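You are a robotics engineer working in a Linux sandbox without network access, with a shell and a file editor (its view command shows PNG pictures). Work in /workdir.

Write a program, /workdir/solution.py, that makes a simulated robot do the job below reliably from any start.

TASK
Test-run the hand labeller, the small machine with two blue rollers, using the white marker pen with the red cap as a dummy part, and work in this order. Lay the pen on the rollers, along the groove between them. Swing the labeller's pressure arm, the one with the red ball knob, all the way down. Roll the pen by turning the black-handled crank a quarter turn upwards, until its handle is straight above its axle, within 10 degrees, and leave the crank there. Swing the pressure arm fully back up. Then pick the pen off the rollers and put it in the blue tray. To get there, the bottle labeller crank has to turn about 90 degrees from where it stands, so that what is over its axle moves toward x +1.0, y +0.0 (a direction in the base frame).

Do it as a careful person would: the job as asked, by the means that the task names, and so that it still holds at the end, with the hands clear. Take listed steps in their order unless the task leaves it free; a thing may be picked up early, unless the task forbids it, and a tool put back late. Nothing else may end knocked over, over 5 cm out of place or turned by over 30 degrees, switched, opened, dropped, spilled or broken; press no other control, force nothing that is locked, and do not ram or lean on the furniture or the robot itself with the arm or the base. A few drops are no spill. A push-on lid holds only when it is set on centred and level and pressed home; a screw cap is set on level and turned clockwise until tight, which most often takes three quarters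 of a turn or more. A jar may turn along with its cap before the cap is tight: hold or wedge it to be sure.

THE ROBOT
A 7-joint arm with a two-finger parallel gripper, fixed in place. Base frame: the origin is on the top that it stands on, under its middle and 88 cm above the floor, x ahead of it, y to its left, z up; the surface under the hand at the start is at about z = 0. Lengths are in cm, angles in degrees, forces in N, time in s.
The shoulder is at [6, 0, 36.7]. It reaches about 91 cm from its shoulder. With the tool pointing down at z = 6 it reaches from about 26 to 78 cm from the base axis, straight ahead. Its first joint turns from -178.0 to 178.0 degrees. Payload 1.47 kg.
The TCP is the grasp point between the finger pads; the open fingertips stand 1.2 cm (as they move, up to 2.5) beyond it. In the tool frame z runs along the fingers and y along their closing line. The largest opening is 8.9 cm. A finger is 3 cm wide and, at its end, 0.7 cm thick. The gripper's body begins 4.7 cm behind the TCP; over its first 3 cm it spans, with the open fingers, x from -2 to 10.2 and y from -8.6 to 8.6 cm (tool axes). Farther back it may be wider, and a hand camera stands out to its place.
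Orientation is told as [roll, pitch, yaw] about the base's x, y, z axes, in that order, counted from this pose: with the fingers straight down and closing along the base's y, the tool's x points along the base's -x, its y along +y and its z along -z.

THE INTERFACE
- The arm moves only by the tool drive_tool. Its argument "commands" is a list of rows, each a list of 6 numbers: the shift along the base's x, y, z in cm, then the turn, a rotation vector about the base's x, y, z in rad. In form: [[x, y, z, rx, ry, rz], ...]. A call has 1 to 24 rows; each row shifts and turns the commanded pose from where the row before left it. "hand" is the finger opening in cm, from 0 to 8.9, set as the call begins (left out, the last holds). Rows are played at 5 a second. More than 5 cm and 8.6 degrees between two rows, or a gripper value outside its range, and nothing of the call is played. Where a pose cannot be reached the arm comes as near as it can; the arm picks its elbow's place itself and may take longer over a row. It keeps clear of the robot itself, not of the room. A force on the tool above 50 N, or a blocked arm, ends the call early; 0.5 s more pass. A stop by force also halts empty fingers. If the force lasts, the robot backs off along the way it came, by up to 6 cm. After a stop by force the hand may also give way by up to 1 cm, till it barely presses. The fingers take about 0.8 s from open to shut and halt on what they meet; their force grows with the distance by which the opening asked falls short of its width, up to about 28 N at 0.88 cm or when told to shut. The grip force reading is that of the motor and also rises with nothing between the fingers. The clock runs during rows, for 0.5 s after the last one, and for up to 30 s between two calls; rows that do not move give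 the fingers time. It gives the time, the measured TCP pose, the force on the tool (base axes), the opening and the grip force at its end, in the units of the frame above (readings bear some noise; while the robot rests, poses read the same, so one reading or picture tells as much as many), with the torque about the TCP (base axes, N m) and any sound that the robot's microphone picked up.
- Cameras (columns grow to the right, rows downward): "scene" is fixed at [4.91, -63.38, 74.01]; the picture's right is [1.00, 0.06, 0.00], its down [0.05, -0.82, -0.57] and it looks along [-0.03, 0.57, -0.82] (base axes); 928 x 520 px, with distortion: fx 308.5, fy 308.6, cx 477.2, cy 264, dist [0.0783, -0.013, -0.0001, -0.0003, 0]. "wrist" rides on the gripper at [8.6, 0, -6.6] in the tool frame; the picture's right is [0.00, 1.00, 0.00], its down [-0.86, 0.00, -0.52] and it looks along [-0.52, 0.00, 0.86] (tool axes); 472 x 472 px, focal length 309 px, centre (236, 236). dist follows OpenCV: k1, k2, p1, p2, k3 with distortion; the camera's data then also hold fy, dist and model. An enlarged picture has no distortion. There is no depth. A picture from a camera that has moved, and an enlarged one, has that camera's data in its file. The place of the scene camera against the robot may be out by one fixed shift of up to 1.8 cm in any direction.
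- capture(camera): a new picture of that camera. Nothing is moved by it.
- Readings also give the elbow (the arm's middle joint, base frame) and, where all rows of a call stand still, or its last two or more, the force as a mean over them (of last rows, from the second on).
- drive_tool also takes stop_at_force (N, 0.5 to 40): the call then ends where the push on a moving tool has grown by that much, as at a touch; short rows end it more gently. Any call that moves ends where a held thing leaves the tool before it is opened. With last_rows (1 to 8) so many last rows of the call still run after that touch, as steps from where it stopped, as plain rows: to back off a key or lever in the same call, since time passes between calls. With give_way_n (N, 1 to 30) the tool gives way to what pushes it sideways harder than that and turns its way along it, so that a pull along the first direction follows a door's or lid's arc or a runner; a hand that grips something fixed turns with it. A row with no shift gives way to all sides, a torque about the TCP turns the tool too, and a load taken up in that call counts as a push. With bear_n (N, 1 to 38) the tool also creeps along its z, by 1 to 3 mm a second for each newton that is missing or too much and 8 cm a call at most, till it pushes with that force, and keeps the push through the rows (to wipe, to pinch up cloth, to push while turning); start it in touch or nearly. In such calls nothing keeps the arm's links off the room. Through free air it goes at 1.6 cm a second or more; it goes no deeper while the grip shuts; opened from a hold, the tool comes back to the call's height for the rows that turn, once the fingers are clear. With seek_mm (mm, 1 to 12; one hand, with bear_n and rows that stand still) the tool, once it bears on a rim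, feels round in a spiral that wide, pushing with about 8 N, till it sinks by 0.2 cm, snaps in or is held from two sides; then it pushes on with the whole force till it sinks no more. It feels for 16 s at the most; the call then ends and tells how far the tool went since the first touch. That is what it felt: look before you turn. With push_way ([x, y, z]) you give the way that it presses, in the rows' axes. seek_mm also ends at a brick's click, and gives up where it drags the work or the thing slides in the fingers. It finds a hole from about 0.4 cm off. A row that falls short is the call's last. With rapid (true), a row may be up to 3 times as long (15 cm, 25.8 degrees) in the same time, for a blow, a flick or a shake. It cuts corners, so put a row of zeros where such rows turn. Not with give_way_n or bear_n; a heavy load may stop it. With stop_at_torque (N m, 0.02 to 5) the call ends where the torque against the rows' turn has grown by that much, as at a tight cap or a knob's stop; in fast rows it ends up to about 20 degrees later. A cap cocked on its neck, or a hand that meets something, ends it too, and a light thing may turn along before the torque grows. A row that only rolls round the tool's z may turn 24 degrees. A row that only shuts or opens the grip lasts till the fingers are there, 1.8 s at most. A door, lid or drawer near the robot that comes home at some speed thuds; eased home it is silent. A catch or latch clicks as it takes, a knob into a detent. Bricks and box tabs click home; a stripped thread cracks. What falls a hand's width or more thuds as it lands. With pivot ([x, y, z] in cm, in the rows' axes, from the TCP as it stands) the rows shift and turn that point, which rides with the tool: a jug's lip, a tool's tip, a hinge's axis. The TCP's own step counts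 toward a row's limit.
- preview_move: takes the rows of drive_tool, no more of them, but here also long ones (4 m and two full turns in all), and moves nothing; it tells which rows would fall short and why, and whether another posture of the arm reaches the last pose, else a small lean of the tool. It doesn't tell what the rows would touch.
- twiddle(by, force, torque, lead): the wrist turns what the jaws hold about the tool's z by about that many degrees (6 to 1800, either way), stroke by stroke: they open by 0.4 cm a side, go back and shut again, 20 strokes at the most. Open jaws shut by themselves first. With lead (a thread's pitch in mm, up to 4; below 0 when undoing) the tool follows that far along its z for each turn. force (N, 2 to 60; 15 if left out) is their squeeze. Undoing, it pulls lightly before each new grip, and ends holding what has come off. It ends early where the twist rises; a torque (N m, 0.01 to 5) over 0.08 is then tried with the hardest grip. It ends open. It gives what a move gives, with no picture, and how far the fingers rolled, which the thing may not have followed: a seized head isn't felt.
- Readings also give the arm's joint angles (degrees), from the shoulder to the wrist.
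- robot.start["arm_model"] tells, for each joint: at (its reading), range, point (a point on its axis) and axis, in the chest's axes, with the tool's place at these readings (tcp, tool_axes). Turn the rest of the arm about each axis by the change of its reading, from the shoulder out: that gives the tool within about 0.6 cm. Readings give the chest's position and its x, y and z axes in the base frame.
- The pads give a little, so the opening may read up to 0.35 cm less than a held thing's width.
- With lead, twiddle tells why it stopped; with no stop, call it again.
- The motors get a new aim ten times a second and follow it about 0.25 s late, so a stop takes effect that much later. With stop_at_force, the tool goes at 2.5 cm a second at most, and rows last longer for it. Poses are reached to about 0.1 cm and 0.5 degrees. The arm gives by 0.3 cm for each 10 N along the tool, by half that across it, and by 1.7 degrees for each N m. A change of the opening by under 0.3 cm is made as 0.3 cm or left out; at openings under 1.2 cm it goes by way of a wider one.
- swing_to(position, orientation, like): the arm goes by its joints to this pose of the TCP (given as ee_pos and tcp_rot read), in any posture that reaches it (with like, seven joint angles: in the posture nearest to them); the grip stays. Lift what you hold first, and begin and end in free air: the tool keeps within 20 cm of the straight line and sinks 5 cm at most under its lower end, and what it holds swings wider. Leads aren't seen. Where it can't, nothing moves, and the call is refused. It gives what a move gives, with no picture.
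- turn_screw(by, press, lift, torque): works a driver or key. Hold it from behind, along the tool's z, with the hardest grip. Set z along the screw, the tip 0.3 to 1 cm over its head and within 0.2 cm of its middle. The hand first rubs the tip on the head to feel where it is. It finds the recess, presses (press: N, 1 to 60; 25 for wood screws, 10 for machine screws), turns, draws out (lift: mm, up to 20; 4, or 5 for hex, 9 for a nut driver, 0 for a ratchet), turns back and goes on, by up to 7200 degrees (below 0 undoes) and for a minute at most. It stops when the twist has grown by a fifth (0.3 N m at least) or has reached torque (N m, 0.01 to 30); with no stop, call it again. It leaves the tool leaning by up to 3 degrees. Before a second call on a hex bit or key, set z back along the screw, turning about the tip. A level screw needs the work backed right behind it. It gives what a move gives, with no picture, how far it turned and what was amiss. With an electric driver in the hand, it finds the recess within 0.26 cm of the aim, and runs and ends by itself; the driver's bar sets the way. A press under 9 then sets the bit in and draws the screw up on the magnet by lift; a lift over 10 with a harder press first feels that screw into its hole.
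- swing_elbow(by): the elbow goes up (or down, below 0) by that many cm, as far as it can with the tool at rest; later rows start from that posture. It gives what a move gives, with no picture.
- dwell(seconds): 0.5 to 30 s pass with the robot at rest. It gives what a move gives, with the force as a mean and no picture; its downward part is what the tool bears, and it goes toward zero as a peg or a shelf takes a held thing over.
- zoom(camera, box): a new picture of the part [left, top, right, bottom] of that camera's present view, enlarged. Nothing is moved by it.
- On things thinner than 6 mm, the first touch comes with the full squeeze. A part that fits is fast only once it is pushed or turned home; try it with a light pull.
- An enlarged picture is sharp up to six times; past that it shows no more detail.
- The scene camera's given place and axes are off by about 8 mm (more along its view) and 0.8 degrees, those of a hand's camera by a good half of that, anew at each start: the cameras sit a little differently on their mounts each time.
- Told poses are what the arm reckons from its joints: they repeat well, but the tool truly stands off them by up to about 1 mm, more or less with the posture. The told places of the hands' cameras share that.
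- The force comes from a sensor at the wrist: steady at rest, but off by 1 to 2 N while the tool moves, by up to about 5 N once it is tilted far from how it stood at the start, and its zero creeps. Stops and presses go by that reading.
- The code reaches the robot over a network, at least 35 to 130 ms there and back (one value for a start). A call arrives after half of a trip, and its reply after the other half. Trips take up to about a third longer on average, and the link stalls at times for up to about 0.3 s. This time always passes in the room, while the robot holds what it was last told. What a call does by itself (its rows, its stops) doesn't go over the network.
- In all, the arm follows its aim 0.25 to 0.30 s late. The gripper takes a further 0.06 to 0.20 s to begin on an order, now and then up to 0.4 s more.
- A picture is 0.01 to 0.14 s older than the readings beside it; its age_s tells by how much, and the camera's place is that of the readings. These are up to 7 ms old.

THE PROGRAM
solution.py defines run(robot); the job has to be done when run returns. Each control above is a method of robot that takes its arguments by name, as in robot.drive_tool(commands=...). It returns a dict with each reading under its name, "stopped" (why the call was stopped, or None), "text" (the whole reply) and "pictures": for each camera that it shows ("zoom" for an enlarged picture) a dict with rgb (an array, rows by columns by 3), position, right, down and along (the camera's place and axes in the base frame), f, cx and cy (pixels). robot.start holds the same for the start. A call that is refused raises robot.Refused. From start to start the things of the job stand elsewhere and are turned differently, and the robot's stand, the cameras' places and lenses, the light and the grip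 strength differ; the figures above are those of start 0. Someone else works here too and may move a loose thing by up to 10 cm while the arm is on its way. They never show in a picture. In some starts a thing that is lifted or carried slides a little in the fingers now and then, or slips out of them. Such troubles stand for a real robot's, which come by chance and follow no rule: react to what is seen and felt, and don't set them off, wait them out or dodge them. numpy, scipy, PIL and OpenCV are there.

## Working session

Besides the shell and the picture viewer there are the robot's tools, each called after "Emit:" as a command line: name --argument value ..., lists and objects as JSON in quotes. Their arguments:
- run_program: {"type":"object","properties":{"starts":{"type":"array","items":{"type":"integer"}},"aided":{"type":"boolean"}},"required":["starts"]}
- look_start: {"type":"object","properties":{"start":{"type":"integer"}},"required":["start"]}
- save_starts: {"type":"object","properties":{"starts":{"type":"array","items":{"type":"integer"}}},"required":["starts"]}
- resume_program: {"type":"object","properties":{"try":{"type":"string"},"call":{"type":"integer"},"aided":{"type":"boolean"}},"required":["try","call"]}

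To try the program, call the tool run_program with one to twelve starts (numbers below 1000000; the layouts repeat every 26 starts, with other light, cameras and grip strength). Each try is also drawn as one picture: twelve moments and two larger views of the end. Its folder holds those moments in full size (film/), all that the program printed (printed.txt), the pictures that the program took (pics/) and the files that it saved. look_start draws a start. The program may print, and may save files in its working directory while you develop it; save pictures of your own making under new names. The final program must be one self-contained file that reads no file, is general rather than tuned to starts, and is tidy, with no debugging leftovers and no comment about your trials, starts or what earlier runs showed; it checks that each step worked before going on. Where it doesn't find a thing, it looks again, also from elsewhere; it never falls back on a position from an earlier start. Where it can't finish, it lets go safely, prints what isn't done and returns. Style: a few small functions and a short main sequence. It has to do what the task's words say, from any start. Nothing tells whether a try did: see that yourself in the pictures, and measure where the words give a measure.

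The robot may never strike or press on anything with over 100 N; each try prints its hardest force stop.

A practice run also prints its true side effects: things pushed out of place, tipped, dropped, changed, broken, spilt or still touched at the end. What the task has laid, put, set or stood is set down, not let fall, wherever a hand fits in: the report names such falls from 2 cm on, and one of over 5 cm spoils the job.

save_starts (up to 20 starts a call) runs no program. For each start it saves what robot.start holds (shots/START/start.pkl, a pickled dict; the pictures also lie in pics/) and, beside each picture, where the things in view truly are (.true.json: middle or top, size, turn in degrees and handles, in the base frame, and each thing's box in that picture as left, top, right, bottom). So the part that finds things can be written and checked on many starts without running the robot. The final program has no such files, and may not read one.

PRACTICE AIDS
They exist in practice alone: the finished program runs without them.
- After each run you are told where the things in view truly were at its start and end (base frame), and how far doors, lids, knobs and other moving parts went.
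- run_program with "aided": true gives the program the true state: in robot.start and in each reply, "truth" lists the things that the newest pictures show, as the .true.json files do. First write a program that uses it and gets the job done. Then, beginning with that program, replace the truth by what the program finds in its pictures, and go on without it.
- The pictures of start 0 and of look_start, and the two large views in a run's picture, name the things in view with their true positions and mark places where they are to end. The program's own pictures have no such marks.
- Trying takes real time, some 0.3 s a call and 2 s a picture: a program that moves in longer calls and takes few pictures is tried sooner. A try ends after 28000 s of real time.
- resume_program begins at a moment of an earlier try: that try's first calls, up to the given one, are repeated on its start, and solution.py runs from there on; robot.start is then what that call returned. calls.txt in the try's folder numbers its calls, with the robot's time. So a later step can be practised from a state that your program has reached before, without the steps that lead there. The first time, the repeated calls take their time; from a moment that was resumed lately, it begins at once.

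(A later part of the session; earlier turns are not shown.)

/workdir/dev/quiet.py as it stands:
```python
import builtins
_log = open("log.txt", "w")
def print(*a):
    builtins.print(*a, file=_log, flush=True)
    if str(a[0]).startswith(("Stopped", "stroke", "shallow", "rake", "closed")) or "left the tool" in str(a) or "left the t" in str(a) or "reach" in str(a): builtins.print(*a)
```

```bash
cd /workdir && cat build.sh && wc -l src/*.py && cat src/a_head.py src/c_arm.py
```

```text
cat src/a_head.py src/b_vision.py src/c_arm.py src/d_job.py src/e_take.py > solution.py
if [ "$1" = final ]; then sed -i '/# DBG$/d' solution.py; fi
if [ "$1" = quiet ]; then cat dev/quiet.py >> solution.py; fi
python -m py_compile solution.py
  177 src/a_head.py
  241 src/b_vision.py
  133 src/c_arm.py
  349 src/d_job.py
  161 src/e_take.py
 1061 total
"""Test-run of the hand labeller with the marker pen as a dummy part.

The labeller's frame lies on the bench under the middle of the rollers: u points to the
machine's back, v along the rollers away from the crank, z up. Units are cm, degrees and N.
"""
from collections import namedtuple
from contextlib import suppress
from functools import partial
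from itertools import product

import cv2
import numpy as np
from scipy.optimize import least_squares
from scipy.spatial.transform import Rotation

U, V, UP = np.eye(3)

SHOULDER = np.array([6.0, 0.0, 36.7])
ARM_SPAN, HAND_LENGTH, WRIST_OFFSET = 64.9, 24.7, 7.6
CAMERA = np.array([8.6, 0.0, -6.6])
FINGERTIP, PAD_HALF_WIDTH = 2.48, 1.5
HUB_RADIUS, HUB_HEIGHT = 35.0, 45.0
# Joint angles for a tool that faces outward. With the elbow out, the motors have more strength left for lifting.
ELBOW_UP, ELBOW_OUT = np.array([[0, 20, 0, 105, 0, 45, 0], [-50, 55, 60, 100, -100, 28, 70]], float)

ROLLER_U, ROLLER_Z, ROLLER_RADIUS, ROLLER_END = 2.07, 6.0, 1.33, 6.8
GROOVE, LEDGE = np.array([0.0, 0.0, 6.78]), np.array([3.3, 0.0, 7.85])
LEVER_PIVOT, LEVER_KNOB = np.array([7.2, 0.0, 13.4]), np.array([3.7, 0.0, 11.0])
KNOB_RADIUS, LEVER_UP, LEVER_DOWN = 1.3, 0.0, 85.0
KNOB_IN_PADS, LEVER_LEAD = np.array([-0.45, 0.0, 0.4]), 26.0
FREE_AIR = np.array([-16.0, 0.0, 34.0])
CRANK_AXLE, CRANK_HANDLE = np.array([-2.07, -14.5, 6.0]), np.array([-4.5, 0.0, 0.0])
HANDLE_WIDTH, CRANK_UP = 2.24, 90.0
PEN_RADIUS, PEN_END, PEN_ON_PLATE, PEN_ON_ROLLERS = 0.87, 6.75, 1.67, 7.9
CAP, PLUG, RED_RADIUS = (2.03, 6.55), (-6.0, -6.75), 0.82
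TRAY_RIM = 5.0

# Solid parts as boxes, each from its lowest to its highest corner, in their own frames.
MACHINE = np.array([
    [[-3.4, -7.0, 4.6], [3.4, 7.0, 7.3]],
    [[-5.5, 7.0, 0.0], [8.5, 7.7, 7.5]],
    [[-5.5, -7.7, 0.0], [8.5, -7.0, 7.5]],
    [[-7.7, -16.3, 4.8], [-1.0, -7.7, 7.2]],
    [[-3.2, -16.3, 4.8], [-1.0, -9.5, 11.7]],
    [[5.9, -8.2, 18.5], [13.0, 8.2, 26.0]],
    [[5.9, 6.8, 0.0], [13.0, 8.2, 22.0]],
    [[5.9, -8.2, 0.0], [13.0, -6.8, 22.0]]])
TRAY_WALLS = np.array([
    [[9.3, -8.5, 0.0], [11.0, 8.5, 5.0]], [[-11.0, -8.5, 0.0], [-9.3, 8.5, 5.0]],
    [[-11.0, 6.8, 0.0], [11.0, 8.5, 5.0]], [[-11.0, -8.5, 0.0], [11.0, -6.8, 5.0]]])

RED, ROLLER_BLUE, TRAY_BLUE = (-12, 12), (200, 214), (215, 232)

Pen = namedtuple("Pen", "centre axis")


class Trouble(Exception):
    """A step cannot go on."""


class OutOfReach(Trouble):
    """The arm fell short of a pose."""


class Dropped(Trouble):
    """The pen has left the fingers."""


# ---------------------------------------------------------------- geometry

def turn(axis, degrees):
    return Rotation.from_rotvec(np.radians(degrees) * np.asarray(axis)).as_matrix()


def wrap(degrees):
    return (degrees + 180) % 360 - 180


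def bearing(vector):
    return np.degrees(np.arctan2(vector[1], vector[0]))


def unit(vector):
    return vector / np.linalg.norm(vector, axis=-1, keepdims=True)


def tool(heading, lean=0.0):
    """Fingers down, the camera's side towards `heading`, the fingers leaning to that side."""
    return turn(UP, heading) @ turn(V, -lean) @ np.diag([1.0, -1.0, -1.0])


def reachable(position, axes, margin=1.5):
    wrist = position - HAND_LENGTH * axes[:, 2] - SHOULDER
    across = np.linalg.norm(np.cross(wrist, axes[:, 2])) - WRIST_OFFSET
    return np.hypot(wrist @ axes[:, 2], across) < ARM_SPAN - margin


def leaned_out(axes, target, offset):
    """The pose that has the tool's point `offset` at `target`, leaned outward as reach demands."""
    hinge = unit(np.cross(target - SHOULDER, UP))
    for degrees in range(0, 46, 3):
        leaned = turn(hinge, degrees) @ axes
        if reachable(target - leaned @ offset, leaned):
            return target - leaned @ offset, leaned
    raise Trouble("the place is out of reach")


def viewpoint(target, axes, distance):
    """The pose from which the wrist camera sees `target` well clear of the fingers."""
    return leaned_out(axes, target, CAMERA + distance * np.array([-0.4, 0.0, 0.92]))


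def to_polar(position, axes):
    """A pose as radius, azimuth, height, spin against the radius, and swing out of plumb."""
    hinge = np.cross(-UP, axes[:, 2])
    swing = hinge / np.sinc(np.arccos(np.clip(-axes[2, 2], -1, 1)) / np.pi)
    heading = bearing(Rotation.from_rotvec(-swing).apply(axes[:, 0]))
    out = position - SHOULDER
    return np.r_[np.hypot(*out[:2]), bearing(out), position[2], wrap(heading - bearing(out)), swing]


def from_polar(polar):
    radius, azimuth, height, spin = polar[:4]
    position = turn(UP, azimuth) @ [radius, 0, height] + SHOULDER * [1, 1, 0]
    return position, Rotation.from_rotvec(polar[4:]).as_matrix() @ tool(azimuth + spin)


def polar_path(stations):
    """Poses a row apart that lead from the first polar station through the others."""
    poses = []
    for start, end in zip(stations, stations[1:]):
        change = np.abs(end - start)
        length = np.hypot(change[0], change[2]) + np.radians(change[1]) * max(start[0], end[0])
        angle = abs((end - start)[[1, 3]].sum()) + np.degrees(np.linalg.norm(change[4:]))
        count = int(max(length / 3.9, angle / 7.4)) + 1
        poses += [from_polar(polar) for polar in np.linspace(start, end, count + 1)[1:]]
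    return poses


class Frame:
    """A place on the bench with a yaw."""

    def __init__(self, x, y, yaw):
        self.origin, self.yaw, self.axes = np.array([x, y, 0.0]), yaw, turn(UP, yaw)

    def point(self, local):
        return self.origin + np.asarray(local) @ self.axes.T

    def local(self, point):
        return (point - self.origin) @ self.axes

    def meets(self, boxes, points, margin=0.4):
        local = self.local(points)[:, None]
        return ((local > boxes[:, 0] - margin) & (local < boxes[:, 1] + margin)).all(axis=2).any()


def grid(xs, ys, zs):
    return np.stack(np.meshgrid(xs, ys, zs, indexing="ij"), axis=-1).reshape(-1, 3)


def hand_points(position, axes):
    """Points on the nearly shut hand, all but its fingertips."""
    fingers = [grid([-1.5, 0, 1.5], [-y, y], z) for y, z in
               ((2.5, 0.5), (2.8, -0.7), (3.8, -2.2), (4.9, -3.5), (5.6, -4.8), (6.3, -6), (6.3, -8.5))]
    body = grid([-3.7, 0, 3.7], [-5.3, 0, 5.3], [-6.5, -9, -12, -15])
    camera = grid([6, 7.5, 9, 10.5], [-2.3, 0, 2.3], -6.3)
    return position + np.concatenate(fingers + [body, camera, grid(-5.5, [-2, 2], -8)]) @ axes.T


def knob_at(angle):
    return LEVER_PIVOT + turn(V, -angle) @ LEVER_KNOB


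def handle_at(angle):
    return CRANK_AXLE + turn(V, angle) @ CRANK_HANDLE


# ---------------------------------------------------------------- the arm

class Arm:
    """The robot with its latest readings, the pose last asked of it and the pen it holds, in tool axes."""

    def __init__(self, robot):
        self.robot, self.mount, self.held = robot, np.zeros(6), None
        self.read(robot.start)
        self.aim = self.position, self.axes

    def read(self, reply):
        self.position = np.array(reply["ee_pos"], float)
        self.axes = Rotation.from_euler("xyz", reply["tcp_rot"], degrees=True).as_matrix() @ tool(180)
        self.force, self.torque = np.array(reply["ft_force"]), np.array(reply["wrist_torque"])
        self.gap, self.joints = reply["finger_gap"], reply["joint angles"]
        self.reply = reply  # DBG

    def look(self, camera="wrist"):
        picture = self.robot.capture(camera=camera)["pictures"][camera]
        return View(picture, self.mount if camera == "wrist" else np.zeros(6))

    def corner(self, across=0.0):
        """Where the pads' lowest corner is, `across` along the closing line."""
        return self.position + self.axes @ [-PAD_HALF_WIDTH, across, FINGERTIP]

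    def grip(self, opening):
        self.read(self.robot.drive_tool(commands=[[0] * 6] * 2, hand=opening))

    def pinch(self, pen):
        """Shut the fingers on that pen; whether they have it."""
        self.grip(0)
        if 1.35 < self.gap < 2.15:
            self.held = Pen((pen.centre - self.position) @ self.axes, pen.axis @ self.axes)
        return self.held is not None

    def release(self):
        self.held = None
        self.grip(2.7)

    def follow(self, poses, step=4.0, degrees=7.5, pressing=False, **options):
        """Drive through the poses; False if a touch (stop_at_force) ended the move.

        While `pressing` the arm is bent, so rows count from its aim instead of from its pose.
        """
        position, axes = self.aim if pressing else (self.position, self.axes)
        rows = []
        for next_position, next_axes in poses:
            shift = next_position - position
            twist = Rotation.from_matrix(next_axes @ axes.T).as_rotvec()
            count = int(max(np.linalg.norm(shift) / step, np.degrees(np.linalg.norm(twist)) / degrees)) + 1
            rows += [(np.r_[shift, twist] / count).tolist()] * count
            position, axes = next_position, next_axes
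        rows.append([0] * 6)
        self.aim = position, axes
        for first in range(0, len(rows), 24):
            reply = self.robot.drive_tool(commands=rows[first:first + 24], **options)
            self.read(reply)
            if reply["stopped"] or "out of reach" in reply["text"]:
                print("   stop:", (reply["stopped"] or "")[:45] or reply["text"][:300], self.position, self.force)  # DBG
                self.aim = self.position, self.axes
                if "left the tool" in (reply["stopped"] or ""):
                    self.held = None
                    raise Dropped("what was held left the fingers")
                if reply["stopped"] and "stop_at_force" in options:
                    return False
                raise Trouble(reply["stopped"]) if reply["stopped"] else OutOfReach("a pose is out of reach")
        return True

    def move(self, position, axes=None, **options):
        return self.follow([(position, self.axes if axes is None else axes)], **options)

    def swing(self, position, axes, posture=ELBOW_UP):
        """Go to a place in free air, and there turn the tool and take a known posture by the joints."""
        with suppress(OutOfReach):
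            self.move(position)
        _, azimuth, _, spin = to_polar(position, axes)[:4]
        like = posture + [azimuth, 0, 0, 0, 0, 0, -spin]
        orientation = Rotation.from_matrix(axes @ tool(180).T).as_euler("xyz", degrees=True)
        before = self.joints  # DBG
        self.read(self.robot.swing_to(position=position.tolist(), orientation=orientation.tolist(), like=like.tolist()))
        print("swing", before, self.joints, self.reply["stopped"])  # DBG

    def polar(self):
        polar = to_polar(self.position, self.axes)
        if abs(polar[3]) > 150 and polar[3] * self.joints[6] > 0:
            polar[3] -= 360 * np.sign(polar[3])
        return polar

    def sweep(self, stations, **options):
        """Drive round the base through polar stations, elbow up; unwind the joints if one runs out."""
        if 55 < abs(self.joints[2]) < 100:
            before = self.joints[:3]  # DBG
            with suppress(self.robot.Refused):
                self.read(self.robot.swing_elbow(by=15))
            print("elbow", before, self.joints[:3])  # DBG
        try:
            self.follow(polar_path([self.polar(), *stations]), **options)
        except OutOfReach:
            print("unwind", self.joints)  # DBG
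            self.swing(*from_polar(np.r_[48, self.polar()[1], 38, 0, 0, 0, 0]))
            self.follow(polar_path([self.polar(), *stations]), **options)

    def travel(self, position, axes, **options):
        self.sweep([to_polar(position, axes)], **options)

    def via_hub(self, goal, **options):
        """Draw in, swing round high and close to the base, and reach out to the polar `goal`."""
        hubs = [np.r_[HUB_RADIUS, polar[1], HUB_HEIGHT, polar[3], 0, 0, 0] for polar in (self.polar(), goal)]
        self.sweep(hubs + [goal], **options)

    def approach(self, position, axes, **options):
        """Go to a pose in free air: straight on if it is near, else by way of the hub."""
        if np.linalg.norm(position - self.position) < 32:
            self.travel(position, axes, **options)
        else:
            self.via_hub(to_polar(position, axes), **options)


def survey(arm, poses=()):
    """Pictures from where the arm is, from the poses given, then from all round the base."""
    yield arm.look()
    yield arm.look("scene")
    for pose in poses:
        arm.approach(*pose)
        yield arm.look()
    _, azimuth, _, spin = arm.polar()[:4]
    for next_azimuth in sorted(range(-105, 106, 30), key=lambda a: abs(a - azimuth)):
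        with suppress(Trouble):
            arm.via_hub(np.r_[HUB_RADIUS, next_azimuth, HUB_HEIGHT, np.copysign(155, spin), 0, 0, 0])
        yield arm.look()
        yield arm.look("scene")
```

```bash
cd /workdir && cat src/d_job.py src/e_take.py
```

```text
# ---------------------------------------------------------------- finding things

def in_the_open(labeller, point, front=-15):
    """Whether the point is on the free part of the bench, before the row of machines."""
    return labeller.local(point)[0] < front and 22 < np.hypot(*(point - SHOULDER)[:2]) < 88


def far_side(labeller):
    """The heading along the rollers that points away from the robot."""
    return labeller.yaw - np.copysign(90, labeller.local(SHOULDER)[1])


def measure_labeller(arm, labeller):
    """Look at the rollers from three sides, which also calibrates the wrist camera."""
    sideways = turn(labeller.axes[:, 1], -15) @ tool(far_side(labeller), 12)
    views = []
    for axes in (tool(labeller.yaw + 180, -15), sideways, tool(labeller.yaw, 40)):
        pose = viewpoint(labeller.point(GROOVE), axes, 30)
        if views:
            arm.travel(*pose)
        else:
            arm.via_hub(to_polar(*pose), hand=6)
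        views.append(arm.look())
        print("view", arm.reply["joint angles"], arm.reply["elbow"])  # DBG
        if len(views) == 1:
            yaws = labeller.yaw + np.arange(-14, 15, 2)
            _, labeller = best_match(views[0], roller_marks(views[0]), labeller.origin, 6, 0.5, yaws)
        labeller, mount = fit_labeller(views, labeller)
        if labeller is None:
            return None
    arm.mount = mount
    return labeller


def find_labeller(arm):
    for view in survey(arm):
        for rough in spot_labeller(view)[:1]:
            labeller = measure_labeller(arm, rough)
            if labeller:
                return labeller
    raise Trouble("the labeller was not found")


def find_tray(arm, labeller):
    for view in survey(arm):
        for rough in [tray for tray in spot_tray(view) if in_the_open(labeller, tray.origin)][:1]:
            axes = tool(bearing(rough.origin - SHOULDER), 35)
            arm.via_hub(to_polar(*viewpoint(rough.point(TRAY_RIM * UP), axes, 45)))
            for tray in spot_tray(arm.look(), least=0.85):
                if np.linalg.norm(tray.origin - rough.origin) < 16:
                    return tray
    raise Trouble("the tray was not found")


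def by_the_rollers(labeller, point):
    return np.all(np.abs(labeller.local(point)[:2]) < [7, 9])


def likely_pens(view, labeller):
    """The pens in the view that lie before the machines, or on or under the rollers."""
    return [pen for pen in spot_pen(view) if by_the_rollers(labeller, pen.centre)
            or pen.centre[2] < TRAY_RIM and in_the_open(labeller, pen.centre, front=-4)]


def find_pen(arm, labeller):
    """Spot the pen, then measure it from close by; the pen and that view."""
    from_above = turn(labeller.axes[:, 1], -12) @ tool(far_side(labeller), 15)
    from_front = viewpoint(labeller.point([-4, 0, PEN_ON_PLATE]), tool(labeller.yaw + 180, -35), 30)
    for view in survey(arm, [viewpoint(labeller.point([-14, 0, 0]), from_above, 42), from_front]):
        for guess in likely_pens(view, labeller)[:1]:
            hidden = by_the_rollers(labeller, guess.centre) and guess.centre[2] < ROLLER_Z
            arm.approach(*(from_front if hidden else viewpoint(guess.centre, from_above, 32)), hand=3)
            close = arm.look()
            for pen in likely_pens(close, labeller):
                pen = fit_pen(close, pen)
                if pen:
                    return pen, close
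    raise Trouble("the pen was not found")


def lies_at(pen, labeller, place):
    near = np.all(np.abs(labeller.local(pen.centre) - place) < [0.7, 0.8, 0.8])
    return near and abs(pen.axis @ labeller.axes[:, 1]) > np.cos(np.radians(7))


def pen_lying_at(view, labeller, place):
    """The pen, if it lies along the rollers at that place of the labeller, either way round."""
    for way in (1, -1):
        pen = fit_pen(view, Pen(labeller.point(place), way * labeller.axes[:, 1]))
        if pen and lies_at(pen, labeller, place):
            return pen
    return None


# ---------------------------------------------------------------- taking the pen

def corner_pose(point, axes, across=0.0):
    """The pose that puts the pads' lowest corner, `across` along the closing line, at `point`."""
    return point - axes @ [-PAD_HALF_WIDTH, across, FINGERTIP], axes


def pinch_pose(centre, axes):
    """The pose that has a level pen with this centre just within the pads' lowest corner."""
    along = unit(np.cross(UP, axes[:, 1]) * np.sign(np.cross(UP, axes[:, 1]) @ axes[:, 0]))
    down = np.cross(along, axes[:, 1])
    return corner_pose(centre + (0.65 - 0.9 * abs(axes[2, 1])) * down - along, axes)


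def groove_lean(labeller, least):
    """The smallest lean along the rollers at which the groove is in reach."""
    for lean in range(least, 41, 2):
        if reachable(*pinch_pose(labeller.point(GROOVE), tool(far_side(labeller), lean))):
            return lean
    raise Trouble("the rollers are out of reach")


def held_pen(arm):
    """Where the pen now is in the fingers, in the base frame."""
    pen = fit_pen(arm.look(), Pen(arm.position + arm.axes @ arm.held.centre, arm.axes @ arm.held.axis))
    if arm.gap < 1.0:
        arm.held = None
        raise Dropped("the pen is not in the fingers")
    if pen:
        arm.held = Pen((pen.centre - arm.position) @ arm.axes, pen.axis @ arm.axes)
    print("in hand", arm.held.centre.round(2), arm.held.axis.round(3))  # DBG
    return Pen(arm.position + arm.axes @ arm.held.centre, arm.axes @ arm.held.axis)


def pen_points(pen):
    return pen.centre + np.outer(np.linspace(-PEN_END, PEN_END, 7), pen.axis)


def before_rollers(labeller, axes, height=11.5):
    """A pose in front of the rollers, from which the hand gets in under the pressure arm."""
    return pinch_pose(labeller.point([-9, 0, height]), axes)


def back_out(arm, labeller, height):
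    """Leave the rollers to the front, then rise."""
    front = arm.position - labeller.axes[:, 0] * max(0, labeller.local(arm.position)[0] + 8)
    arm.follow([(front, arm.axes), (np.r_[front[:2], height], arm.axes)], step=2.5)


def grasp_pose(pen, lean, camera_at_cap, roll, shift):
    """A pinch on the lying pen, rolled about it and shifted along it."""
    azimuth = bearing(pen.centre - SHOULDER)
    centre = pen.centre if pen.centre[2] > 1.2 else np.r_[pen.centre[:2], PEN_RADIUS]
    heading = azimuth + np.clip(wrap(bearing(pen.axis) + 180 * (not camera_at_cap) - azimuth), -168, 168)
    return pinch_pose(centre + shift * pen.axis, turn(turn(UP, heading) @ U, roll) @ tool(heading, lean))


def plan_grasp(pen, view, labeller, solids, failed):
    """The plainest grasp in reach that keeps off the solids (frame, boxes) and whatever else the view shows.

    If it can, it holds the pen so that the cap will point away from the crank.
    """
    lean, crowding = groove_lean(labeller, least=10), clutter(view, pen)
    costs = {}
    for at_cap, roll, shift in product((True, False), range(-24, 25, 4), (0, -1.5, 1.5, -3, 3, -4.5)):
        position, axes = grasp_pose(pen, lean, at_cap, roll, shift)
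        hand = hand_points(position, axes)
        path = np.concatenate([hand - back * axes[:, 2] for back in range(0, 12, 2)])
        low = hand[(hand[:, 2] < 10.5) & (labeller.local(hand)[:, 0] < -21)]
        if reachable(position, axes, 1.0) and not any(frame.meets(boxes, path) for frame, boxes in solids):
            costs[lean, at_cap, roll, shift] = (
                abs(roll) + 2 * abs(shift) + 9 * (at_cap != (far_side(labeller) > labeller.yaw))
                + 4 * np.nansum(view.sample(crowding, low))
                + 30 * sum(np.linalg.norm(position - 7 * axes[:, 2] - place) < 2 for place in failed))
    print("plan", [(k[1:], round(costs[k])) for k in sorted(costs, key=costs.get)[:2]])  # DBG
    return min(costs, key=costs.get, default=None)


def pick_up(arm, labeller, pen, grasp):
    """Come down on the pen, looking again on the way; pinch and lift it unless it has gone or the hand touches."""
    position, axes = grasp_pose(pen, *grasp)
    above = position - 13 * axes[:, 2]
    arm.sweep([to_polar(above + 3 * UP, axes), to_polar(above, axes)], hand=3)
    for back in (3, 0):
        seen = fit_pen(arm.look(), pen)
        if seen is None or np.linalg.norm(seen.centre - pen.centre) > 2 or seen.axis @ pen.axis < 0.95:
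            break
        position, axes = grasp_pose(seen, *grasp)
        if not arm.move(position - back * axes[:, 2], axes, step=0.5, stop_at_force=5):
            break
    else:
        if arm.pinch(seen):
            print("grasp", (arm.position - position).round(2), arm.gap, arm.force)  # DBG
            if labeller.meets(MACHINE, pen_points(seen) + 4 * UP, 1.5):
                arm.move(arm.position + labeller.axes @ [-7, 0, 0.7], step=1)
            arm.move(arm.position + max(3, 11.5 - pen.centre[2]) * unit(UP - axes[:, 2]), step=2)
            return
        arm.grip(3)
    arm.move(above)


def tips_pose(labeller, u, z, tilt, ahead=0.0):
    """The pose, tilted to the front, whose fingertips are at u and z, `ahead` of their middle."""
    lean = groove_lean(labeller, least=0)
    upright = tool(far_side(labeller), lean)
    v = -upright[:, 0] @ labeller.axes[:, 1] * (0.5 if lean else PAD_HALF_WIDTH)
    across = -np.copysign(ahead, upright[:, 1] @ labeller.axes[:, 0])
    return corner_pose(labeller.point([u, v, z]), turn(labeller.axes[:, 1], -tilt) @ upright, across)


def roll_out(arm, labeller):
    """Lead the pen over the idle roller with the front fingertip, pressing it towards that roller's axle."""
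    opening, radius = 1.9, 2.65
    arm.move(*tips_pose(labeller, -0.85, 8.4, 5, opening / 2), step=1, hand=opening)
    path = [(-0.85, 7.6, 5), (-0.85, 7.05, 5)] + [
        (ROLLER_U - radius * np.cos(np.radians(angle)), ROLLER_Z + radius * np.sin(np.radians(angle)), angle / 4.4)
        for angle in range(23, 104, 4)]
    arm.follow([tips_pose(labeller, *place, opening / 2) for place in path], step=0.3, pressing=True)


def take_off_rollers(arm, labeller):
    """The groove is too deep for the pads, so roll the pen up against the peel plate and pinch it there."""
    above, height = tips_pose(labeller, 2.1, 9.7, 22), 7.7
    arm.travel(*before_rollers(labeller, above[1]), hand=4)
    for _ in range(10):
        arm.move(*above, step=2, hand=4)
        view = arm.look()
        pen = pen_lying_at(view, labeller, LEDGE)
        if pen:
            arm.move(*tips_pose(labeller, 2.55, height, 17), step=0.3, degrees=1, stop_at_force=6)
            print("ledge", labeller.local(arm.corner()).round(2), (arm.force @ labeller.axes).round(1))  # DBG
            if arm.pinch(Pen(pen.centre + labeller.axes @ [-0.8, 0, 0.3], pen.axis)) and (arm.gap > 1.58 or height < 7.5):
                print("closed", arm.gap, (arm.force @ labeller.axes).round(1))  # DBG
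                arm.move(*tips_pose(labeller, 1.2, 9.6, 17), step=0.7)
                break
            print("shallow", arm.gap)  # DBG
            arm.release()
            height -= 0.12
        elif pen_lying_at(view, labeller, GROOVE):
            roll_out(arm, labeller)
            print("stroke")  # DBG
        else:
            break
    back_out(arm, labeller, 17)


def rake_out(arm, labeller, centre):
    """Reach under the front roller with the lower finger, and roll the pen to the front with its back."""
    axes = turn(labeller.axes[:, 1], -62) @ tool(far_side(labeller))
    upward, inward = axes[:, 1] * np.sign(axes[2, 1]), axes[:, 2]
    u = labeller.local(centre)[0]
    rise, depth = np.clip(-0.47 * (u + 0.6), 0, 0.6), np.clip(-0.9 * (u + 0.85), -0.7, 1)
    over_pen = labeller.point([min(u, -0.6), 0, PEN_ON_PLATE]) + (6.1 + rise) * upward + axes @ [-3.8, 0, depth]
    arm.travel(over_pen - 9 * inward, axes, hand=8.9)
    print(arm.joints)  # DBG
    arm.move(over_pen, step=0.5, stop_at_force=4)
    print("rake", round(u, 2), ((arm.position - over_pen) @ axes).round(2))  # DBG
    arm.move(arm.position - 1.3 * upward, step=0.2, stop_at_force=4)
    print("rake", ((arm.position - over_pen) @ axes).round(2), arm.force @ axes)  # DBG
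    start = arm.position - 0.25 * upward
    end = start - 7 * unit(inward + labeller.axes[:, 0])
    arm.follow([(start, axes), (end, axes), (end - 4 * inward + 7 * UP, axes)], step=1.2)


def fetch_pen(arm, labeller, solids):
    """Find the pen wherever it lies and lift it."""
    failed = []
    for _ in range(10):
        pen, view = find_pen(arm, labeller)
        if lies_at(pen, labeller, GROOVE) or lies_at(pen, labeller, LEDGE):
            take_off_rollers(arm, labeller)
        elif grasp := plan_grasp(pen, view, labeller, solids, failed):
            position, axes = grasp_pose(pen, *grasp)
            failed.append(position - 7 * axes[:, 2])
            pick_up(arm, labeller, pen, grasp)
        elif by_the_rollers(labeller, pen.centre) and pen.centre[2] < ROLLER_Z:
            sight = pen.centre - view.position
            rake_out(arm, labeller, pen.centre + sight * (PEN_ON_PLATE - pen.centre[2]) / sight[2])
        else:
            raise Trouble("the pen lies where the hand cannot get at it")
        if arm.held:
            return
    raise Trouble("the pen could not be picked up")


# ---------------------------------------------------------------- setting the pen down

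def set_in_groove(arm, labeller):
    """Centre the held pen between the side plates, lower it to a touch and let go."""
    along = labeller.axes[:, 1]
    axes = turn(along, -3) @ tool(far_side(labeller), groove_lean(labeller, least=10))
    arm.travel(*before_rollers(labeller, axes))
    arm.move(*pinch_pose(labeller.point([0, 0, 10]), axes), step=1)
    for nudge in (0, 0.25, -0.25, 0.5, -0.5):
        pen = held_pen(arm)
        levelling = Rotation.from_rotvec(np.cross(pen.axis, along) * np.sign(pen.axis @ along)).as_matrix()
        offset = levelling @ (arm.position - pen.centre)
        print("held", labeller.local(pen.centre).round(2), (pen.axis @ labeller.axes).round(3))  # DBG
        arm.move(labeller.point([0, nudge, 8.9]) + offset, levelling @ arm.axes, step=0.7, degrees=3)
        arm.move(labeller.point([0, nudge, 6.6]) + offset, step=0.2, stop_at_force=3.5)
        print("touch", labeller.local(arm.position - offset).round(2), arm.corner()[2].round(2), arm.force, arm.torque)  # DBG
        if min((arm.position - offset)[2] - 0.55, arm.corner()[2]) < 7.45:
            arm.release()
            arm.move(arm.position + 2 * UP, step=1)
            return
        arm.move(arm.position + 1.5 * UP, step=1)
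    raise Trouble("the pen does not go in between the side plates")


def tray_pose(arm, tray):
    """The most upright pose that lays the held pen level on the tray's floor, clear of the walls."""
    centre, axis = arm.held
    lean = np.degrees(np.arctan(axis[2] / axis[0]))
    azimuth, spin = bearing(tray.origin - SHOULDER), arm.polar()[3]
    shifts = (-3, -1.5, 0, 1.5, 3)

    def cost(choice):
        new_spin, roll, x, y = choice
        askew = np.sin(np.radians(azimuth + new_spin - tray.yaw))
        return abs(roll) + 2 * np.hypot(x, y) + abs(new_spin - spin) / 30 + 10 * askew ** 2

    for new_spin, roll, x, y in sorted(product(range(-140, 141, 10), range(-32, 33, 4), shifts, shifts), key=cost):
        along, place = turn(UP, azimuth + new_spin) @ U, tray.point([x, y, PEN_RADIUS + 0.3])
        axes = turn(along, roll) @ tool(azimuth + new_spin, lean)
        position = place - axes @ centre
        if reachable(position, axes, 1.0) and not tray.meets(TRAY_WALLS, pen_points(Pen(place, along)), 1.4) \
                and not tray.meets(TRAY_WALLS, hand_points(position, axes), 0.7):
            print("tray plan", new_spin, roll, x, y)  # DBG
            return position, axes
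    raise Trouble("the tray is out of reach")


def set_in_tray(arm, labeller, tray):
    """Carry the pen over, check that the tray still stands there, lower the pen to a touch and let go."""
    for _ in range(6):
        position, axes = tray_pose(arm, tray)
        arm.travel(*leaned_out(axes, position + 16 * UP, np.zeros(3)))
        seen = [t for t in spot_tray(arm.look(), least=0.4) if np.linalg.norm(t.origin - tray.origin) < 16]
        print("tray seen", [(t.origin - tray.origin).round(1) for t in seen])  # DBG
        if seen and np.linalg.norm(seen[0].origin - tray.origin) < 2:
            held_pen(arm)
            position, axes = tray_pose(arm, tray)
            arm.travel(position + 8 * UP, axes)
            arm.move(position + 1.5 * UP, axes, step=2)
            arm.move(position - 1.0 * UP, axes, step=0.25, stop_at_force=3.5)
            print("tray touch", (arm.position - position).round(2), arm.force)  # DBG
            if arm.position[2] < position[2] + 1.4:
                arm.release()
                arm.move(*leaned_out(axes, position + 16 * UP, np.zeros(3)), step=2)
                return tray
            arm.move(position + 16 * UP, step=2)
        tray = seen[0] if seen else find_tray(arm, labeller)
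    raise Trouble("the pen could not be set down in the tray")


# ---------------------------------------------------------------- working the machine

def read_angle(arm, measure, *details):
    """An angle measured in the wrist picture, if need be from further back."""
    for _ in range(3):
        angle = measure(arm.look(), *details)
        if angle is not None:
            return angle
        arm.move(arm.position + arm.axes @ [0, 1.5, -3])
    raise Trouble("a handle of the labeller cannot be made out")


def knob_pose(labeller, angle, back=0.0):
    """The hand comes from the robot's side and rolls with the knob, so that a pad pushes it along its arc."""
    heading = (labeller.yaw + far_side(labeller)) / 2
    roll = np.copysign(np.interp(angle, [LEVER_UP, LEVER_DOWN], [11, 68]), labeller.local(SHOULDER)[1])
    for lean in range(35, 76, 5):
        if reachable(labeller.point(knob_at(LEVER_UP - 10)), tool(heading, lean), 1.3):
            axes = tool(heading, lean) @ turn(UP, roll)
            return labeller.point(knob_at(angle)) - axes @ (KNOB_IN_PADS + back * UP), axes
    raise Trouble("the pressure arm is out of reach")


def push_knob(arm, labeller, goal, way):
    """Lead the gripped knob to its stop with an aim that runs ahead of it; the angle that the hand got to."""
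    def short():
        spoke = labeller.local(arm.position + arm.axes @ KNOB_IN_PADS) - LEVER_PIVOT
        return way * (goal - bearing(spoke[[0, 2]]) + bearing(LEVER_KNOB[[0, 2]]))

    beyond, lag = -short(), 0.0
    while lag < LEVER_LEAD - 2 and arm.gap > 1.5 * KNOB_RADIUS:
        before = short()
        beyond += min(max(before, 0) + 2.5, LEVER_LEAD - lag)
        with suppress(Trouble):
            arm.move(*knob_pose(labeller, goal + way * beyond), step=0.5, pressing=True)
        lag = short() + beyond
        print("  leg", round(short(), 1), round(lag, 1), arm.gap, (arm.force @ labeller.axes).round(1), arm.joints)  # DBG
        if before < 2 and (before - short() < 1.5 or short() < -7 or np.linalg.norm(arm.force) > 38):
            break
    arm.move(arm.position, arm.aim[1], step=0.5, pressing=True)
    return goal - way * short()


def swing_lever(arm, labeller, start, goal):
    """Take the knob and swing the pressure arm on to its stop, until it is seen to be there."""
    way, angle = np.sign(goal - start), start
    for _ in range(7):
        if way * (goal - angle) > 20:
            arm.swing(labeller.point(FREE_AIR), knob_pose(labeller, angle)[1], ELBOW_OUT)
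            arm.move(*knob_pose(labeller, angle, 8), hand=5.5)
        angle = read_angle(arm, lever_angle, labeller)
        if way * (goal - angle) < 2.5:
            return
        arm.follow([knob_pose(labeller, angle, 8), knob_pose(labeller, angle)], step=1.5)
        arm.grip(0)
        print("knob grip", arm.gap, arm.force, arm.reply["finger_force"], arm.reply["joint angles"])  # DBG
        angle = push_knob(arm, labeller, goal, way)
        arm.grip(5.5)
        arm.move(arm.position - 8 * arm.axes[:, 2], step=2.5)
    raise Trouble("the pressure arm is not at its stop")


def turn_crank(arm, labeller):
    """Cage the handle loosely and lead it up until it is seen to stand above the axle."""
    axes = turn(labeller.axes[:, 1], -40) @ tool(labeller.yaw - 90)

    def pose(angle, back=1.0):
        return labeller.point(handle_at(angle)) - back * axes[:, 2], axes

    def lag(way):
        """By how many degrees the pushing pad is still short of the handle's upright place."""
        short = (labeller.point(handle_at(CRANK_UP)) - arm.position) @ -arm.axes[:, 1] * way
        return np.degrees((short + (arm.gap - HANDLE_WIDTH) / 2) / (4.5 * np.cos(np.radians(40))))

    arm.swing(labeller.point(FREE_AIR), axes)
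    arm.follow([(labeller.point([-15, -8, 24]), axes), pose(0, 10)], hand=4.5)
    for expected in (0, CRANK_UP, CRANK_UP, CRANK_UP, CRANK_UP):
        angle = read_angle(arm, crank_angle, labeller, expected)
        if abs(angle - CRANK_UP) < 7:
            arm.move(labeller.point([-15, -8, 24]))
            return
        way, aim = np.sign(CRANK_UP - angle), CRANK_UP
        arm.follow([pose(angle, 10), pose(angle)], step=2)
        arm.grip(HANDLE_WIDTH + 0.35)
        print("crank grip", arm.gap, arm.force)  # DBG
        arm.follow([pose(a) for a in np.linspace(angle, aim, int(abs(aim - angle) / 5) + 2)], pressing=True)
        while lag(way) > 1.5 and abs(aim - CRANK_UP) < 35:
            aim += way * min(lag(way), 8)
            arm.move(*pose(aim), pressing=True, step=0.3)
        print("crank lag", round(aim), round(lag(way), 1), arm.gap, (arm.force @ labeller.axes).round(1))  # DBG
        arm.move(arm.position, axes, pressing=True, step=0.3)
        arm.grip(4.5)
        arm.move(*pose(CRANK_UP, 10), step=2.5)
    raise Trouble("the crank's handle is not above its axle")


# ---------------------------------------------------------------- the job

def lay_pen(arm, labeller):
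    for _ in range(5):
        try:
            fetch_pen(arm, labeller, [(labeller, MACHINE)])
            set_in_groove(arm, labeller)
        except Dropped:
            arm.release()
        laid = pen_lying_at(arm.look(), labeller, GROOVE)
        back_out(arm, labeller, 24)
        if laid:
            return
    raise Trouble("the pen does not lie in the groove")


def stow_pen(arm, labeller):
    arm.swing(labeller.point(FREE_AIR), tool(bearing(labeller.origin - SHOULDER), 10))
    tray = find_tray(arm, labeller)
    print("tray", tray.origin.round(1), tray.yaw)  # DBG
    arm.via_hub(to_polar(*before_rollers(labeller, tool(far_side(labeller), 20), 22)))
    for attempt in range(5):
        try:
            if attempt == 0:
                take_off_rollers(arm, labeller)
            if not arm.held:
                fetch_pen(arm, labeller, [(labeller, MACHINE), (tray, TRAY_WALLS)])
            tray = set_in_tray(arm, labeller, tray)
        except Dropped:
            arm.release()
            back_out(arm, labeller, 24)
            continue
        if any(np.all(np.abs(tray.local(pen.centre)) < [9, 7, 2]) for pen in spot_pen(arm.look())):
            return
    raise Trouble("the pen does not lie in the tray")


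def let_go(arm, labeller):
    """Set a held pen down before the machine, open the fingers and draw the hand back."""
    if arm.held:
        with suppress(Dropped):
            back_out(arm, labeller, 20)
            axes = tool(far_side(labeller), groove_lean(labeller, least=10))
            arm.approach(*pinch_pose(labeller.point([-17, 0, 12]), axes))
            arm.move(*pinch_pose(labeller.point([-17, 0, 0]), axes), step=0.5, stop_at_force=3.5)
    arm.grip(min(arm.gap + 1.5, 8.9))
    arm.move(arm.position - 8 * arm.axes[:, 2], step=1, stop_at_force=8)


def run(robot):
    arm, labeller = Arm(robot), None
    steps = [("lay the pen on the rollers", lay_pen),
             ("swing the pressure arm down", partial(swing_lever, start=LEVER_UP, goal=LEVER_DOWN)),
             ("turn the crank", turn_crank),
             ("swing the pressure arm up", partial(swing_lever, start=LEVER_DOWN, goal=LEVER_UP)),
             ("put the pen in the tray", stow_pen)]
    try:
        labeller = find_labeller(arm)
        while steps:
            steps[0][1](arm, labeller)
            print("Done:", steps.pop(0)[0])
    except (Trouble, robot.Refused) as trouble:
        print(f"Stopped, as {trouble}. Not done:", "; ".join(name for name, _ in steps))
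        with suppress(Trouble, robot.Refused):
            let_go(arm, labeller)
```

```bash
cd /workdir && cat src/b_vision.py
```

```text
# ---------------------------------------------------------------- pictures

class View:
    """A white-balanced picture and its camera, corrected by `mount` (shift, then turn)."""

    def __init__(self, picture, mount=np.zeros(6)):
        self.told = np.array(picture["position"]), np.stack(
            [picture["right"], picture["down"], picture["along"]], axis=1)
        self.focal, self.middle = picture["f"], np.array([picture["cx"], picture["cy"]]) - 0.5
        self.lens = picture.get("dist", np.zeros(2))[:2]
        self.remount(mount)
        rgb = cv2.GaussianBlur(picture["rgb"].astype(np.float32) / 255, (0, 0), 0.6)
        high, low = rgb.max(axis=2), rgb.min(axis=2)
        grey = rgb[(high - low < 0.3 * high) & (high > 0.2) & (high < 0.96)]
        if len(grey) > 500:
            rgb /= np.median(grey / grey.mean(axis=1, keepdims=True), axis=0)
        self.hue, self.saturation, self.value = cv2.split(cv2.cvtColor(rgb, cv2.COLOR_RGB2HSV))

    def remount(self, mount):
        position, axes = self.told
        self.position = position + axes @ mount[:3]
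        self.axes = axes @ Rotation.from_rotvec(mount[3:], degrees=True).as_matrix()

    def mask(self, colour):
        hue_fits = (self.hue - colour[0]) % 360 < colour[1] - colour[0]
        return (hue_fits & (self.saturation > 0.33) & (self.value > 0.1)).astype(np.uint8)

    def rays(self, pixels):
        flat = (pixels - self.middle) / self.focal
        return unit(np.c_[flat, np.ones(len(flat))] @ self.axes.T)

    def sample(self, image, points):
        """The image's values where the points show, NaN where they are out of view."""
        local = (points - self.position) @ self.axes
        flat = local[..., :2] / np.maximum(local[..., 2:], 0.01)
        square = (flat ** 2).sum(axis=-1, keepdims=True)
        bent = flat * (1 + self.lens[0] * square + self.lens[1] * square ** 2)
        column, row = np.moveaxis(np.rint(bent * self.focal + self.middle), -1, 0)
        seen = (square[..., 0] < 4.5) & (column >= 0) & (row >= 0)
        seen &= (column < image.shape[1]) & (row < image.shape[0])
        values = np.full(seen.shape, np.nan)
        values[seen] = image[row[seen].astype(int), column[seen].astype(int)]
        return values

    def outline(self, colour, near, radius):
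        """Pixels on the edge of that colour, within `radius` of the point `near`."""
        mask = cv2.morphologyEx(self.mask(colour), cv2.MORPH_OPEN, np.ones((3, 3), np.uint8))
        contours, _ = cv2.findContours(mask, cv2.RETR_EXTERNAL, cv2.CHAIN_APPROX_NONE)
        pixels = np.concatenate([np.zeros((0, 1, 2)), *contours])[:, 0]
        inside = ((pixels > 1) & (pixels < np.array(mask.shape[::-1]) - 2)).all(axis=1)
        away = np.linalg.norm(np.cross(self.rays(pixels), near - self.position), axis=1)
        return pixels[inside & (away < radius)]


def patches(view, colour, height, smallest, largest):
    """Middles of the patches of that colour and area (cm2) on a level plane round the robot."""
    cell, line = 0.4, np.arange(-100, 100, 0.4)
    plane = view.sample(view.mask(colour), grid(line + SHOULDER[0], line, height)) > 0
    plane = cv2.morphologyEx(plane.reshape(len(line), -1).astype(np.uint8), cv2.MORPH_CLOSE,
                             np.ones((5, 5), np.uint8))
    _, _, stats, middles = cv2.connectedComponentsWithStats(plane)
    return [middle[::-1] * cell + line[0] + SHOULDER[:2]
            for area, middle in zip(stats[1:, cv2.CC_STAT_AREA] * cell ** 2, middles[1:])
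            if smallest < area < largest]


def best_match(view, marks, around, span, step, yaws):
    """The score and frame at which the marks (image, points, weight) agree best with the view."""
    line = np.arange(-span, span + step / 2, step)
    places = grid(around[0] + line, around[1] + line, 0)
    scores = np.zeros((len(yaws), len(places)))
    for row, yaw in zip(scores, yaws):
        for image, points, weight in marks:
            values = view.sample(image, places[:, None] + points @ turn(UP, yaw).T)
            row += weight * np.nan_to_num(values).mean(axis=1)
    best_yaw, best_place = np.unravel_index(scores.argmax(), scores.shape)
    return scores.max(), Frame(*places[best_place, :2], yaws[best_yaw])


def soft(mask, sigma=1.0):
    return cv2.GaussianBlur(mask.astype(np.float32), (0, 0), sigma)


def halo(mask, pixels):
    """1 on the mask, fading within some pixels of it."""
    return np.exp(-np.minimum(cv2.distanceTransform(1 - mask, cv2.DIST_L2, 3) / pixels, 5) ** 2)


def roller_marks(view):
    blue, along = soft(view.mask(ROLLER_BLUE)), np.linspace(-6, 6, 7)
    rollers = grid([-2.5, -1.7, 1.7, 2.5], along, ROLLER_Z + 0.3)
    around = np.r_[grid([-2, 2], [-8.5, 8.5], ROLLER_Z), grid([-5.5, 5.5], [-4, 0, 4], ROLLER_Z)]
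    return [(blue, rollers, 1.0), (blue, around, -1.0), (blue, grid(0, along, ROLLER_Z), -0.1)]


def spot_labeller(view):
    """Rough frames of a pair of blue rollers with a red knob behind it, the likeliest first."""
    marks = roller_marks(view) + [(halo(view.mask(RED), 4), knob_at(LEVER_UP)[None], 0.5)]
    found = [best_match(view, marks, middle, 4, 0.8, np.arange(0, 360, 4))
             for middle in patches(view, ROLLER_BLUE, ROLLER_Z, 25, 260)]
    print("labeller scores", [round(float(s), 2) for s, _ in found])  # DBG
    return [frame for score, frame in sorted(found, key=lambda f: -f[0]) if score > 1.02]


def spot_tray(view, least=0.72):
    """Frames of blue rectangles of the tray's size, the likeliest first."""
    blue = soft(view.mask(TRAY_BLUE), 2)
    inside = grid(np.linspace(-10, 10, 7), np.linspace(-7.5, 7.5, 5), TRAY_RIM)
    around = np.r_[grid([-13.5, 13.5], [-8, -4, 0, 4, 8], TRAY_RIM),
                   grid([-10, -5, 0, 5, 10], [-11, 11], TRAY_RIM)]
    marks = [(blue, inside, 1.0), (blue, around, -1.0)]
    found = [best_match(view, marks, middle, 7, 0.7, np.arange(0, 180, 5))
             for middle in patches(view, TRAY_BLUE, TRAY_RIM, 150, 800)]
    print("tray scores", [round(float(s), 2) for s, _ in found])  # DBG
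    return [frame for score, frame in sorted(found, key=lambda f: -f[0]) if score > least]


def spot_pen(view):
    """Level pens on the bench or as high as the rollers, told by cap and plug, the likeliest first."""
    red, found = view.mask(RED), []
    for height in (PEN_RADIUS, PEN_ON_ROLLERS):
        beside = np.r_[grid([-6, -3, 0, 3, 6], [-2.5, 2.5], height), grid([-8, -4.5, 1, 8], 0, height)]
        marks = [(soft(red), grid(np.linspace(2.5, 6.1, 5), [-0.4, 0.4], height), 1.0),
                 (soft(red), beside, -2.0), (halo(red, 1.5), grid(-6.35, 0, height), 0.5)]
        for middle in patches(view, RED, height, 3, 30):
            score, frame = best_match(view, marks, middle, 6, 0.4, np.arange(0, 360, 4))
            found.append((score, Pen(frame.point(height * UP), frame.axes[:, 0])))
    print("pen scores", [(round(float(s), 2), float(p.centre[2])) for s, p in found if s > 1])  # DBG
    return [pen for score, pen in sorted(found, key=lambda f: -f[0]) if score > 1.1]


def miss_cylinder(view, rays, start, end, radius):
    """How far each ray passes outside a cylinder's coat, or its end face at `end`; below 0 inside."""
    axis, offset = unit(end - start), view.position - start
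    cosine = rays @ axis
    across = rays - cosine[:, None] * axis
    sine = np.linalg.norm(across, axis=1)
    sideways = np.abs(np.cross(across, axis) @ offset) / sine
    along = offset @ axis - cosine * (across @ offset) / sine ** 2
    slant = cosine / sine * np.sqrt(np.maximum(radius ** 2 - sideways ** 2, 0))
    beyond = np.maximum(slant - along, along - np.abs(slant) - np.linalg.norm(end - start))
    return np.maximum(sideways - radius, beyond * sine)


def fit_edges(misses, spread):
    """Offsets of about `spread` that bring the edges onto a model, and the share that fits."""
    def residuals(x, scale):
        miss = misses(x * spread) / scale
        return np.r_[miss / np.sqrt(1 + miss ** 2), x]

    x = np.zeros(len(spread))
    for scale in (0.6, 0.25, 0.1):
        x = least_squares(residuals, x, args=(scale,), max_nfev=25).x
    left = np.abs(misses(x * spread))
    return x * spread, (left < 0.15).sum() / max(len(left), 100)


def fit_labeller(views, frame):
    """The labeller's frame and the wrist camera's mounting error from views of the rollers."""
    edges = [view.outline(ROLLER_BLUE, frame.point(GROOVE), 9) for view in views]

    def moved(x):
        return Frame(*(frame.origin[:2] + x[:2]), frame.yaw + x[2])

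    def misses(x):
        rollers = [moved(x).point(grid(u, [-ROLLER_END - x[3], ROLLER_END + x[3]], ROLLER_Z))
                   for u in (-ROLLER_U, ROLLER_U)]
        result = []
        for view, pixels in zip(views, edges):
            view.remount(x[5:])
            rays = view.rays(pixels)
            result.append(np.minimum(*[miss_cylinder(view, rays, *ends, ROLLER_RADIUS + x[4])
                                       for ends in rollers]))
        return np.concatenate(result)

    x, share = fit_edges(misses, np.r_[2, 2, 5, 0.03, 0.03, [0.3] * 3, [0.2] * 3])
    print("fit labeller", moved(x).origin.round(2), round(moved(x).yaw, 2), x[3:].round(2), round(share, 2))  # DBG
    return (moved(x), x[5:]) if share > 0.55 else (None, None)


def fit_pen(view, pen):
    """The pen near a guess, from the outlines of its cap and plug; None if it isn't there."""
    edges = [view.rays(view.outline(RED, pen.centre + np.mean(part) * pen.axis, radius))
             for part, radius in ((CAP, 4.2), (PLUG, 3.0))]
    side = unit(np.cross(UP, pen.axis))

    def moved(x):
        return Pen(pen.centre + x[:3], unit(pen.axis + x[3] * side + x[4] * UP))

    def misses(x):
        centre, axis = moved(x)
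        return np.concatenate([miss_cylinder(view, rays, *(centre + np.outer(part, axis)), RED_RADIUS)
                               for rays, part in zip(edges, (CAP, PLUG))])

    if min(map(len, edges)) < 15:
        return None
    x, share = fit_edges(misses, np.array([1, 1, 0.3, 0.2, 0.05]))
    if share > 0.5: print("fit", moved(x).centre.round(1), round(share, 2))  # DBG
    return moved(x) if share > 0.5 else None


def clutter(view, pen):
    """An image that is high near the outlines of all things but the pen and the half-open fingers."""
    shade = cv2.GaussianBlur(np.clip(view.value * 255, 0, 255).astype(np.uint8), (0, 0), 1.5)
    edges = cv2.Canny(shade, 28, 70) > 0
    pixels = np.argwhere(edges)[:, ::-1]
    right, down = ((pixels - view.middle) / view.focal).T
    ends = pen.centre + np.outer([-PEN_END, PEN_END], pen.axis)
    edges[edges] = (miss_cylinder(view, view.rays(pixels), *ends, PEN_RADIUS) > 1) & (
        (down < 0.05) | (np.abs(right) > 0.22 + 1.1 * down))
    return halo(edges.astype(np.uint8), 14)


def lever_angle(view, labeller):
    """The pressure arm's angle, from where the red knob shows on its arc; None if unseen."""
    angles = np.arange(LEVER_UP - 10, LEVER_DOWN + 10, 0.5)
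    knobs = labeller.point([knob_at(angle) for angle in angles])
    rays = view.rays(view.outline(RED, labeller.point(knob_at(LEVER_DOWN / 2)), 11))
    misses = np.linalg.norm(np.cross(rays[:, None], knobs - view.position), axis=2) - KNOB_RADIUS
    votes = np.exp(-(misses / 0.2) ** 2).sum(axis=0)
    girth = 2 * np.pi * KNOB_RADIUS * view.focal / np.linalg.norm(knobs - view.position, axis=1)
    print("lever", angles[votes.argmax()], round((votes / girth).max(), 2))  # DBG
    return angles[votes.argmax()] if (votes / girth).max() > 0.25 else None


def crank_angle(view, labeller, expected):
    """The crank's angle above level, from where its black handle stands out; None if unseen."""
    angles = np.arange(-25, 125, 1.0)
    grips = labeller.point([handle_at(angle) + grid(0, [-0.8, -0.3, 0.2], 0) for angle in angles])
    sideways = unit(np.cross(labeller.axes[:, 1], grips - view.position))

    def shade(*offsets):
        return np.mean([view.sample(view.value, grips + offset * sideways) for offset in offsets], axis=(0, 2))

    outside = np.minimum(shade(-1.2, -1.35), shade(1.2, 1.35))
    contrast = np.nan_to_num(1 - shade(-1.0, -0.85, -0.4, 0.4, 0.85, 1.0) / (outside + 0.01))
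    best = np.argmax(np.convolve(contrast, np.ones(3) / 3, "same") - 0.01 * np.minimum(abs(angles - expected), 10))
    print("crank", angles[best], contrast[best].round(2))  # DBG
    return angles[best] if contrast[best] > 0.22 else None
```

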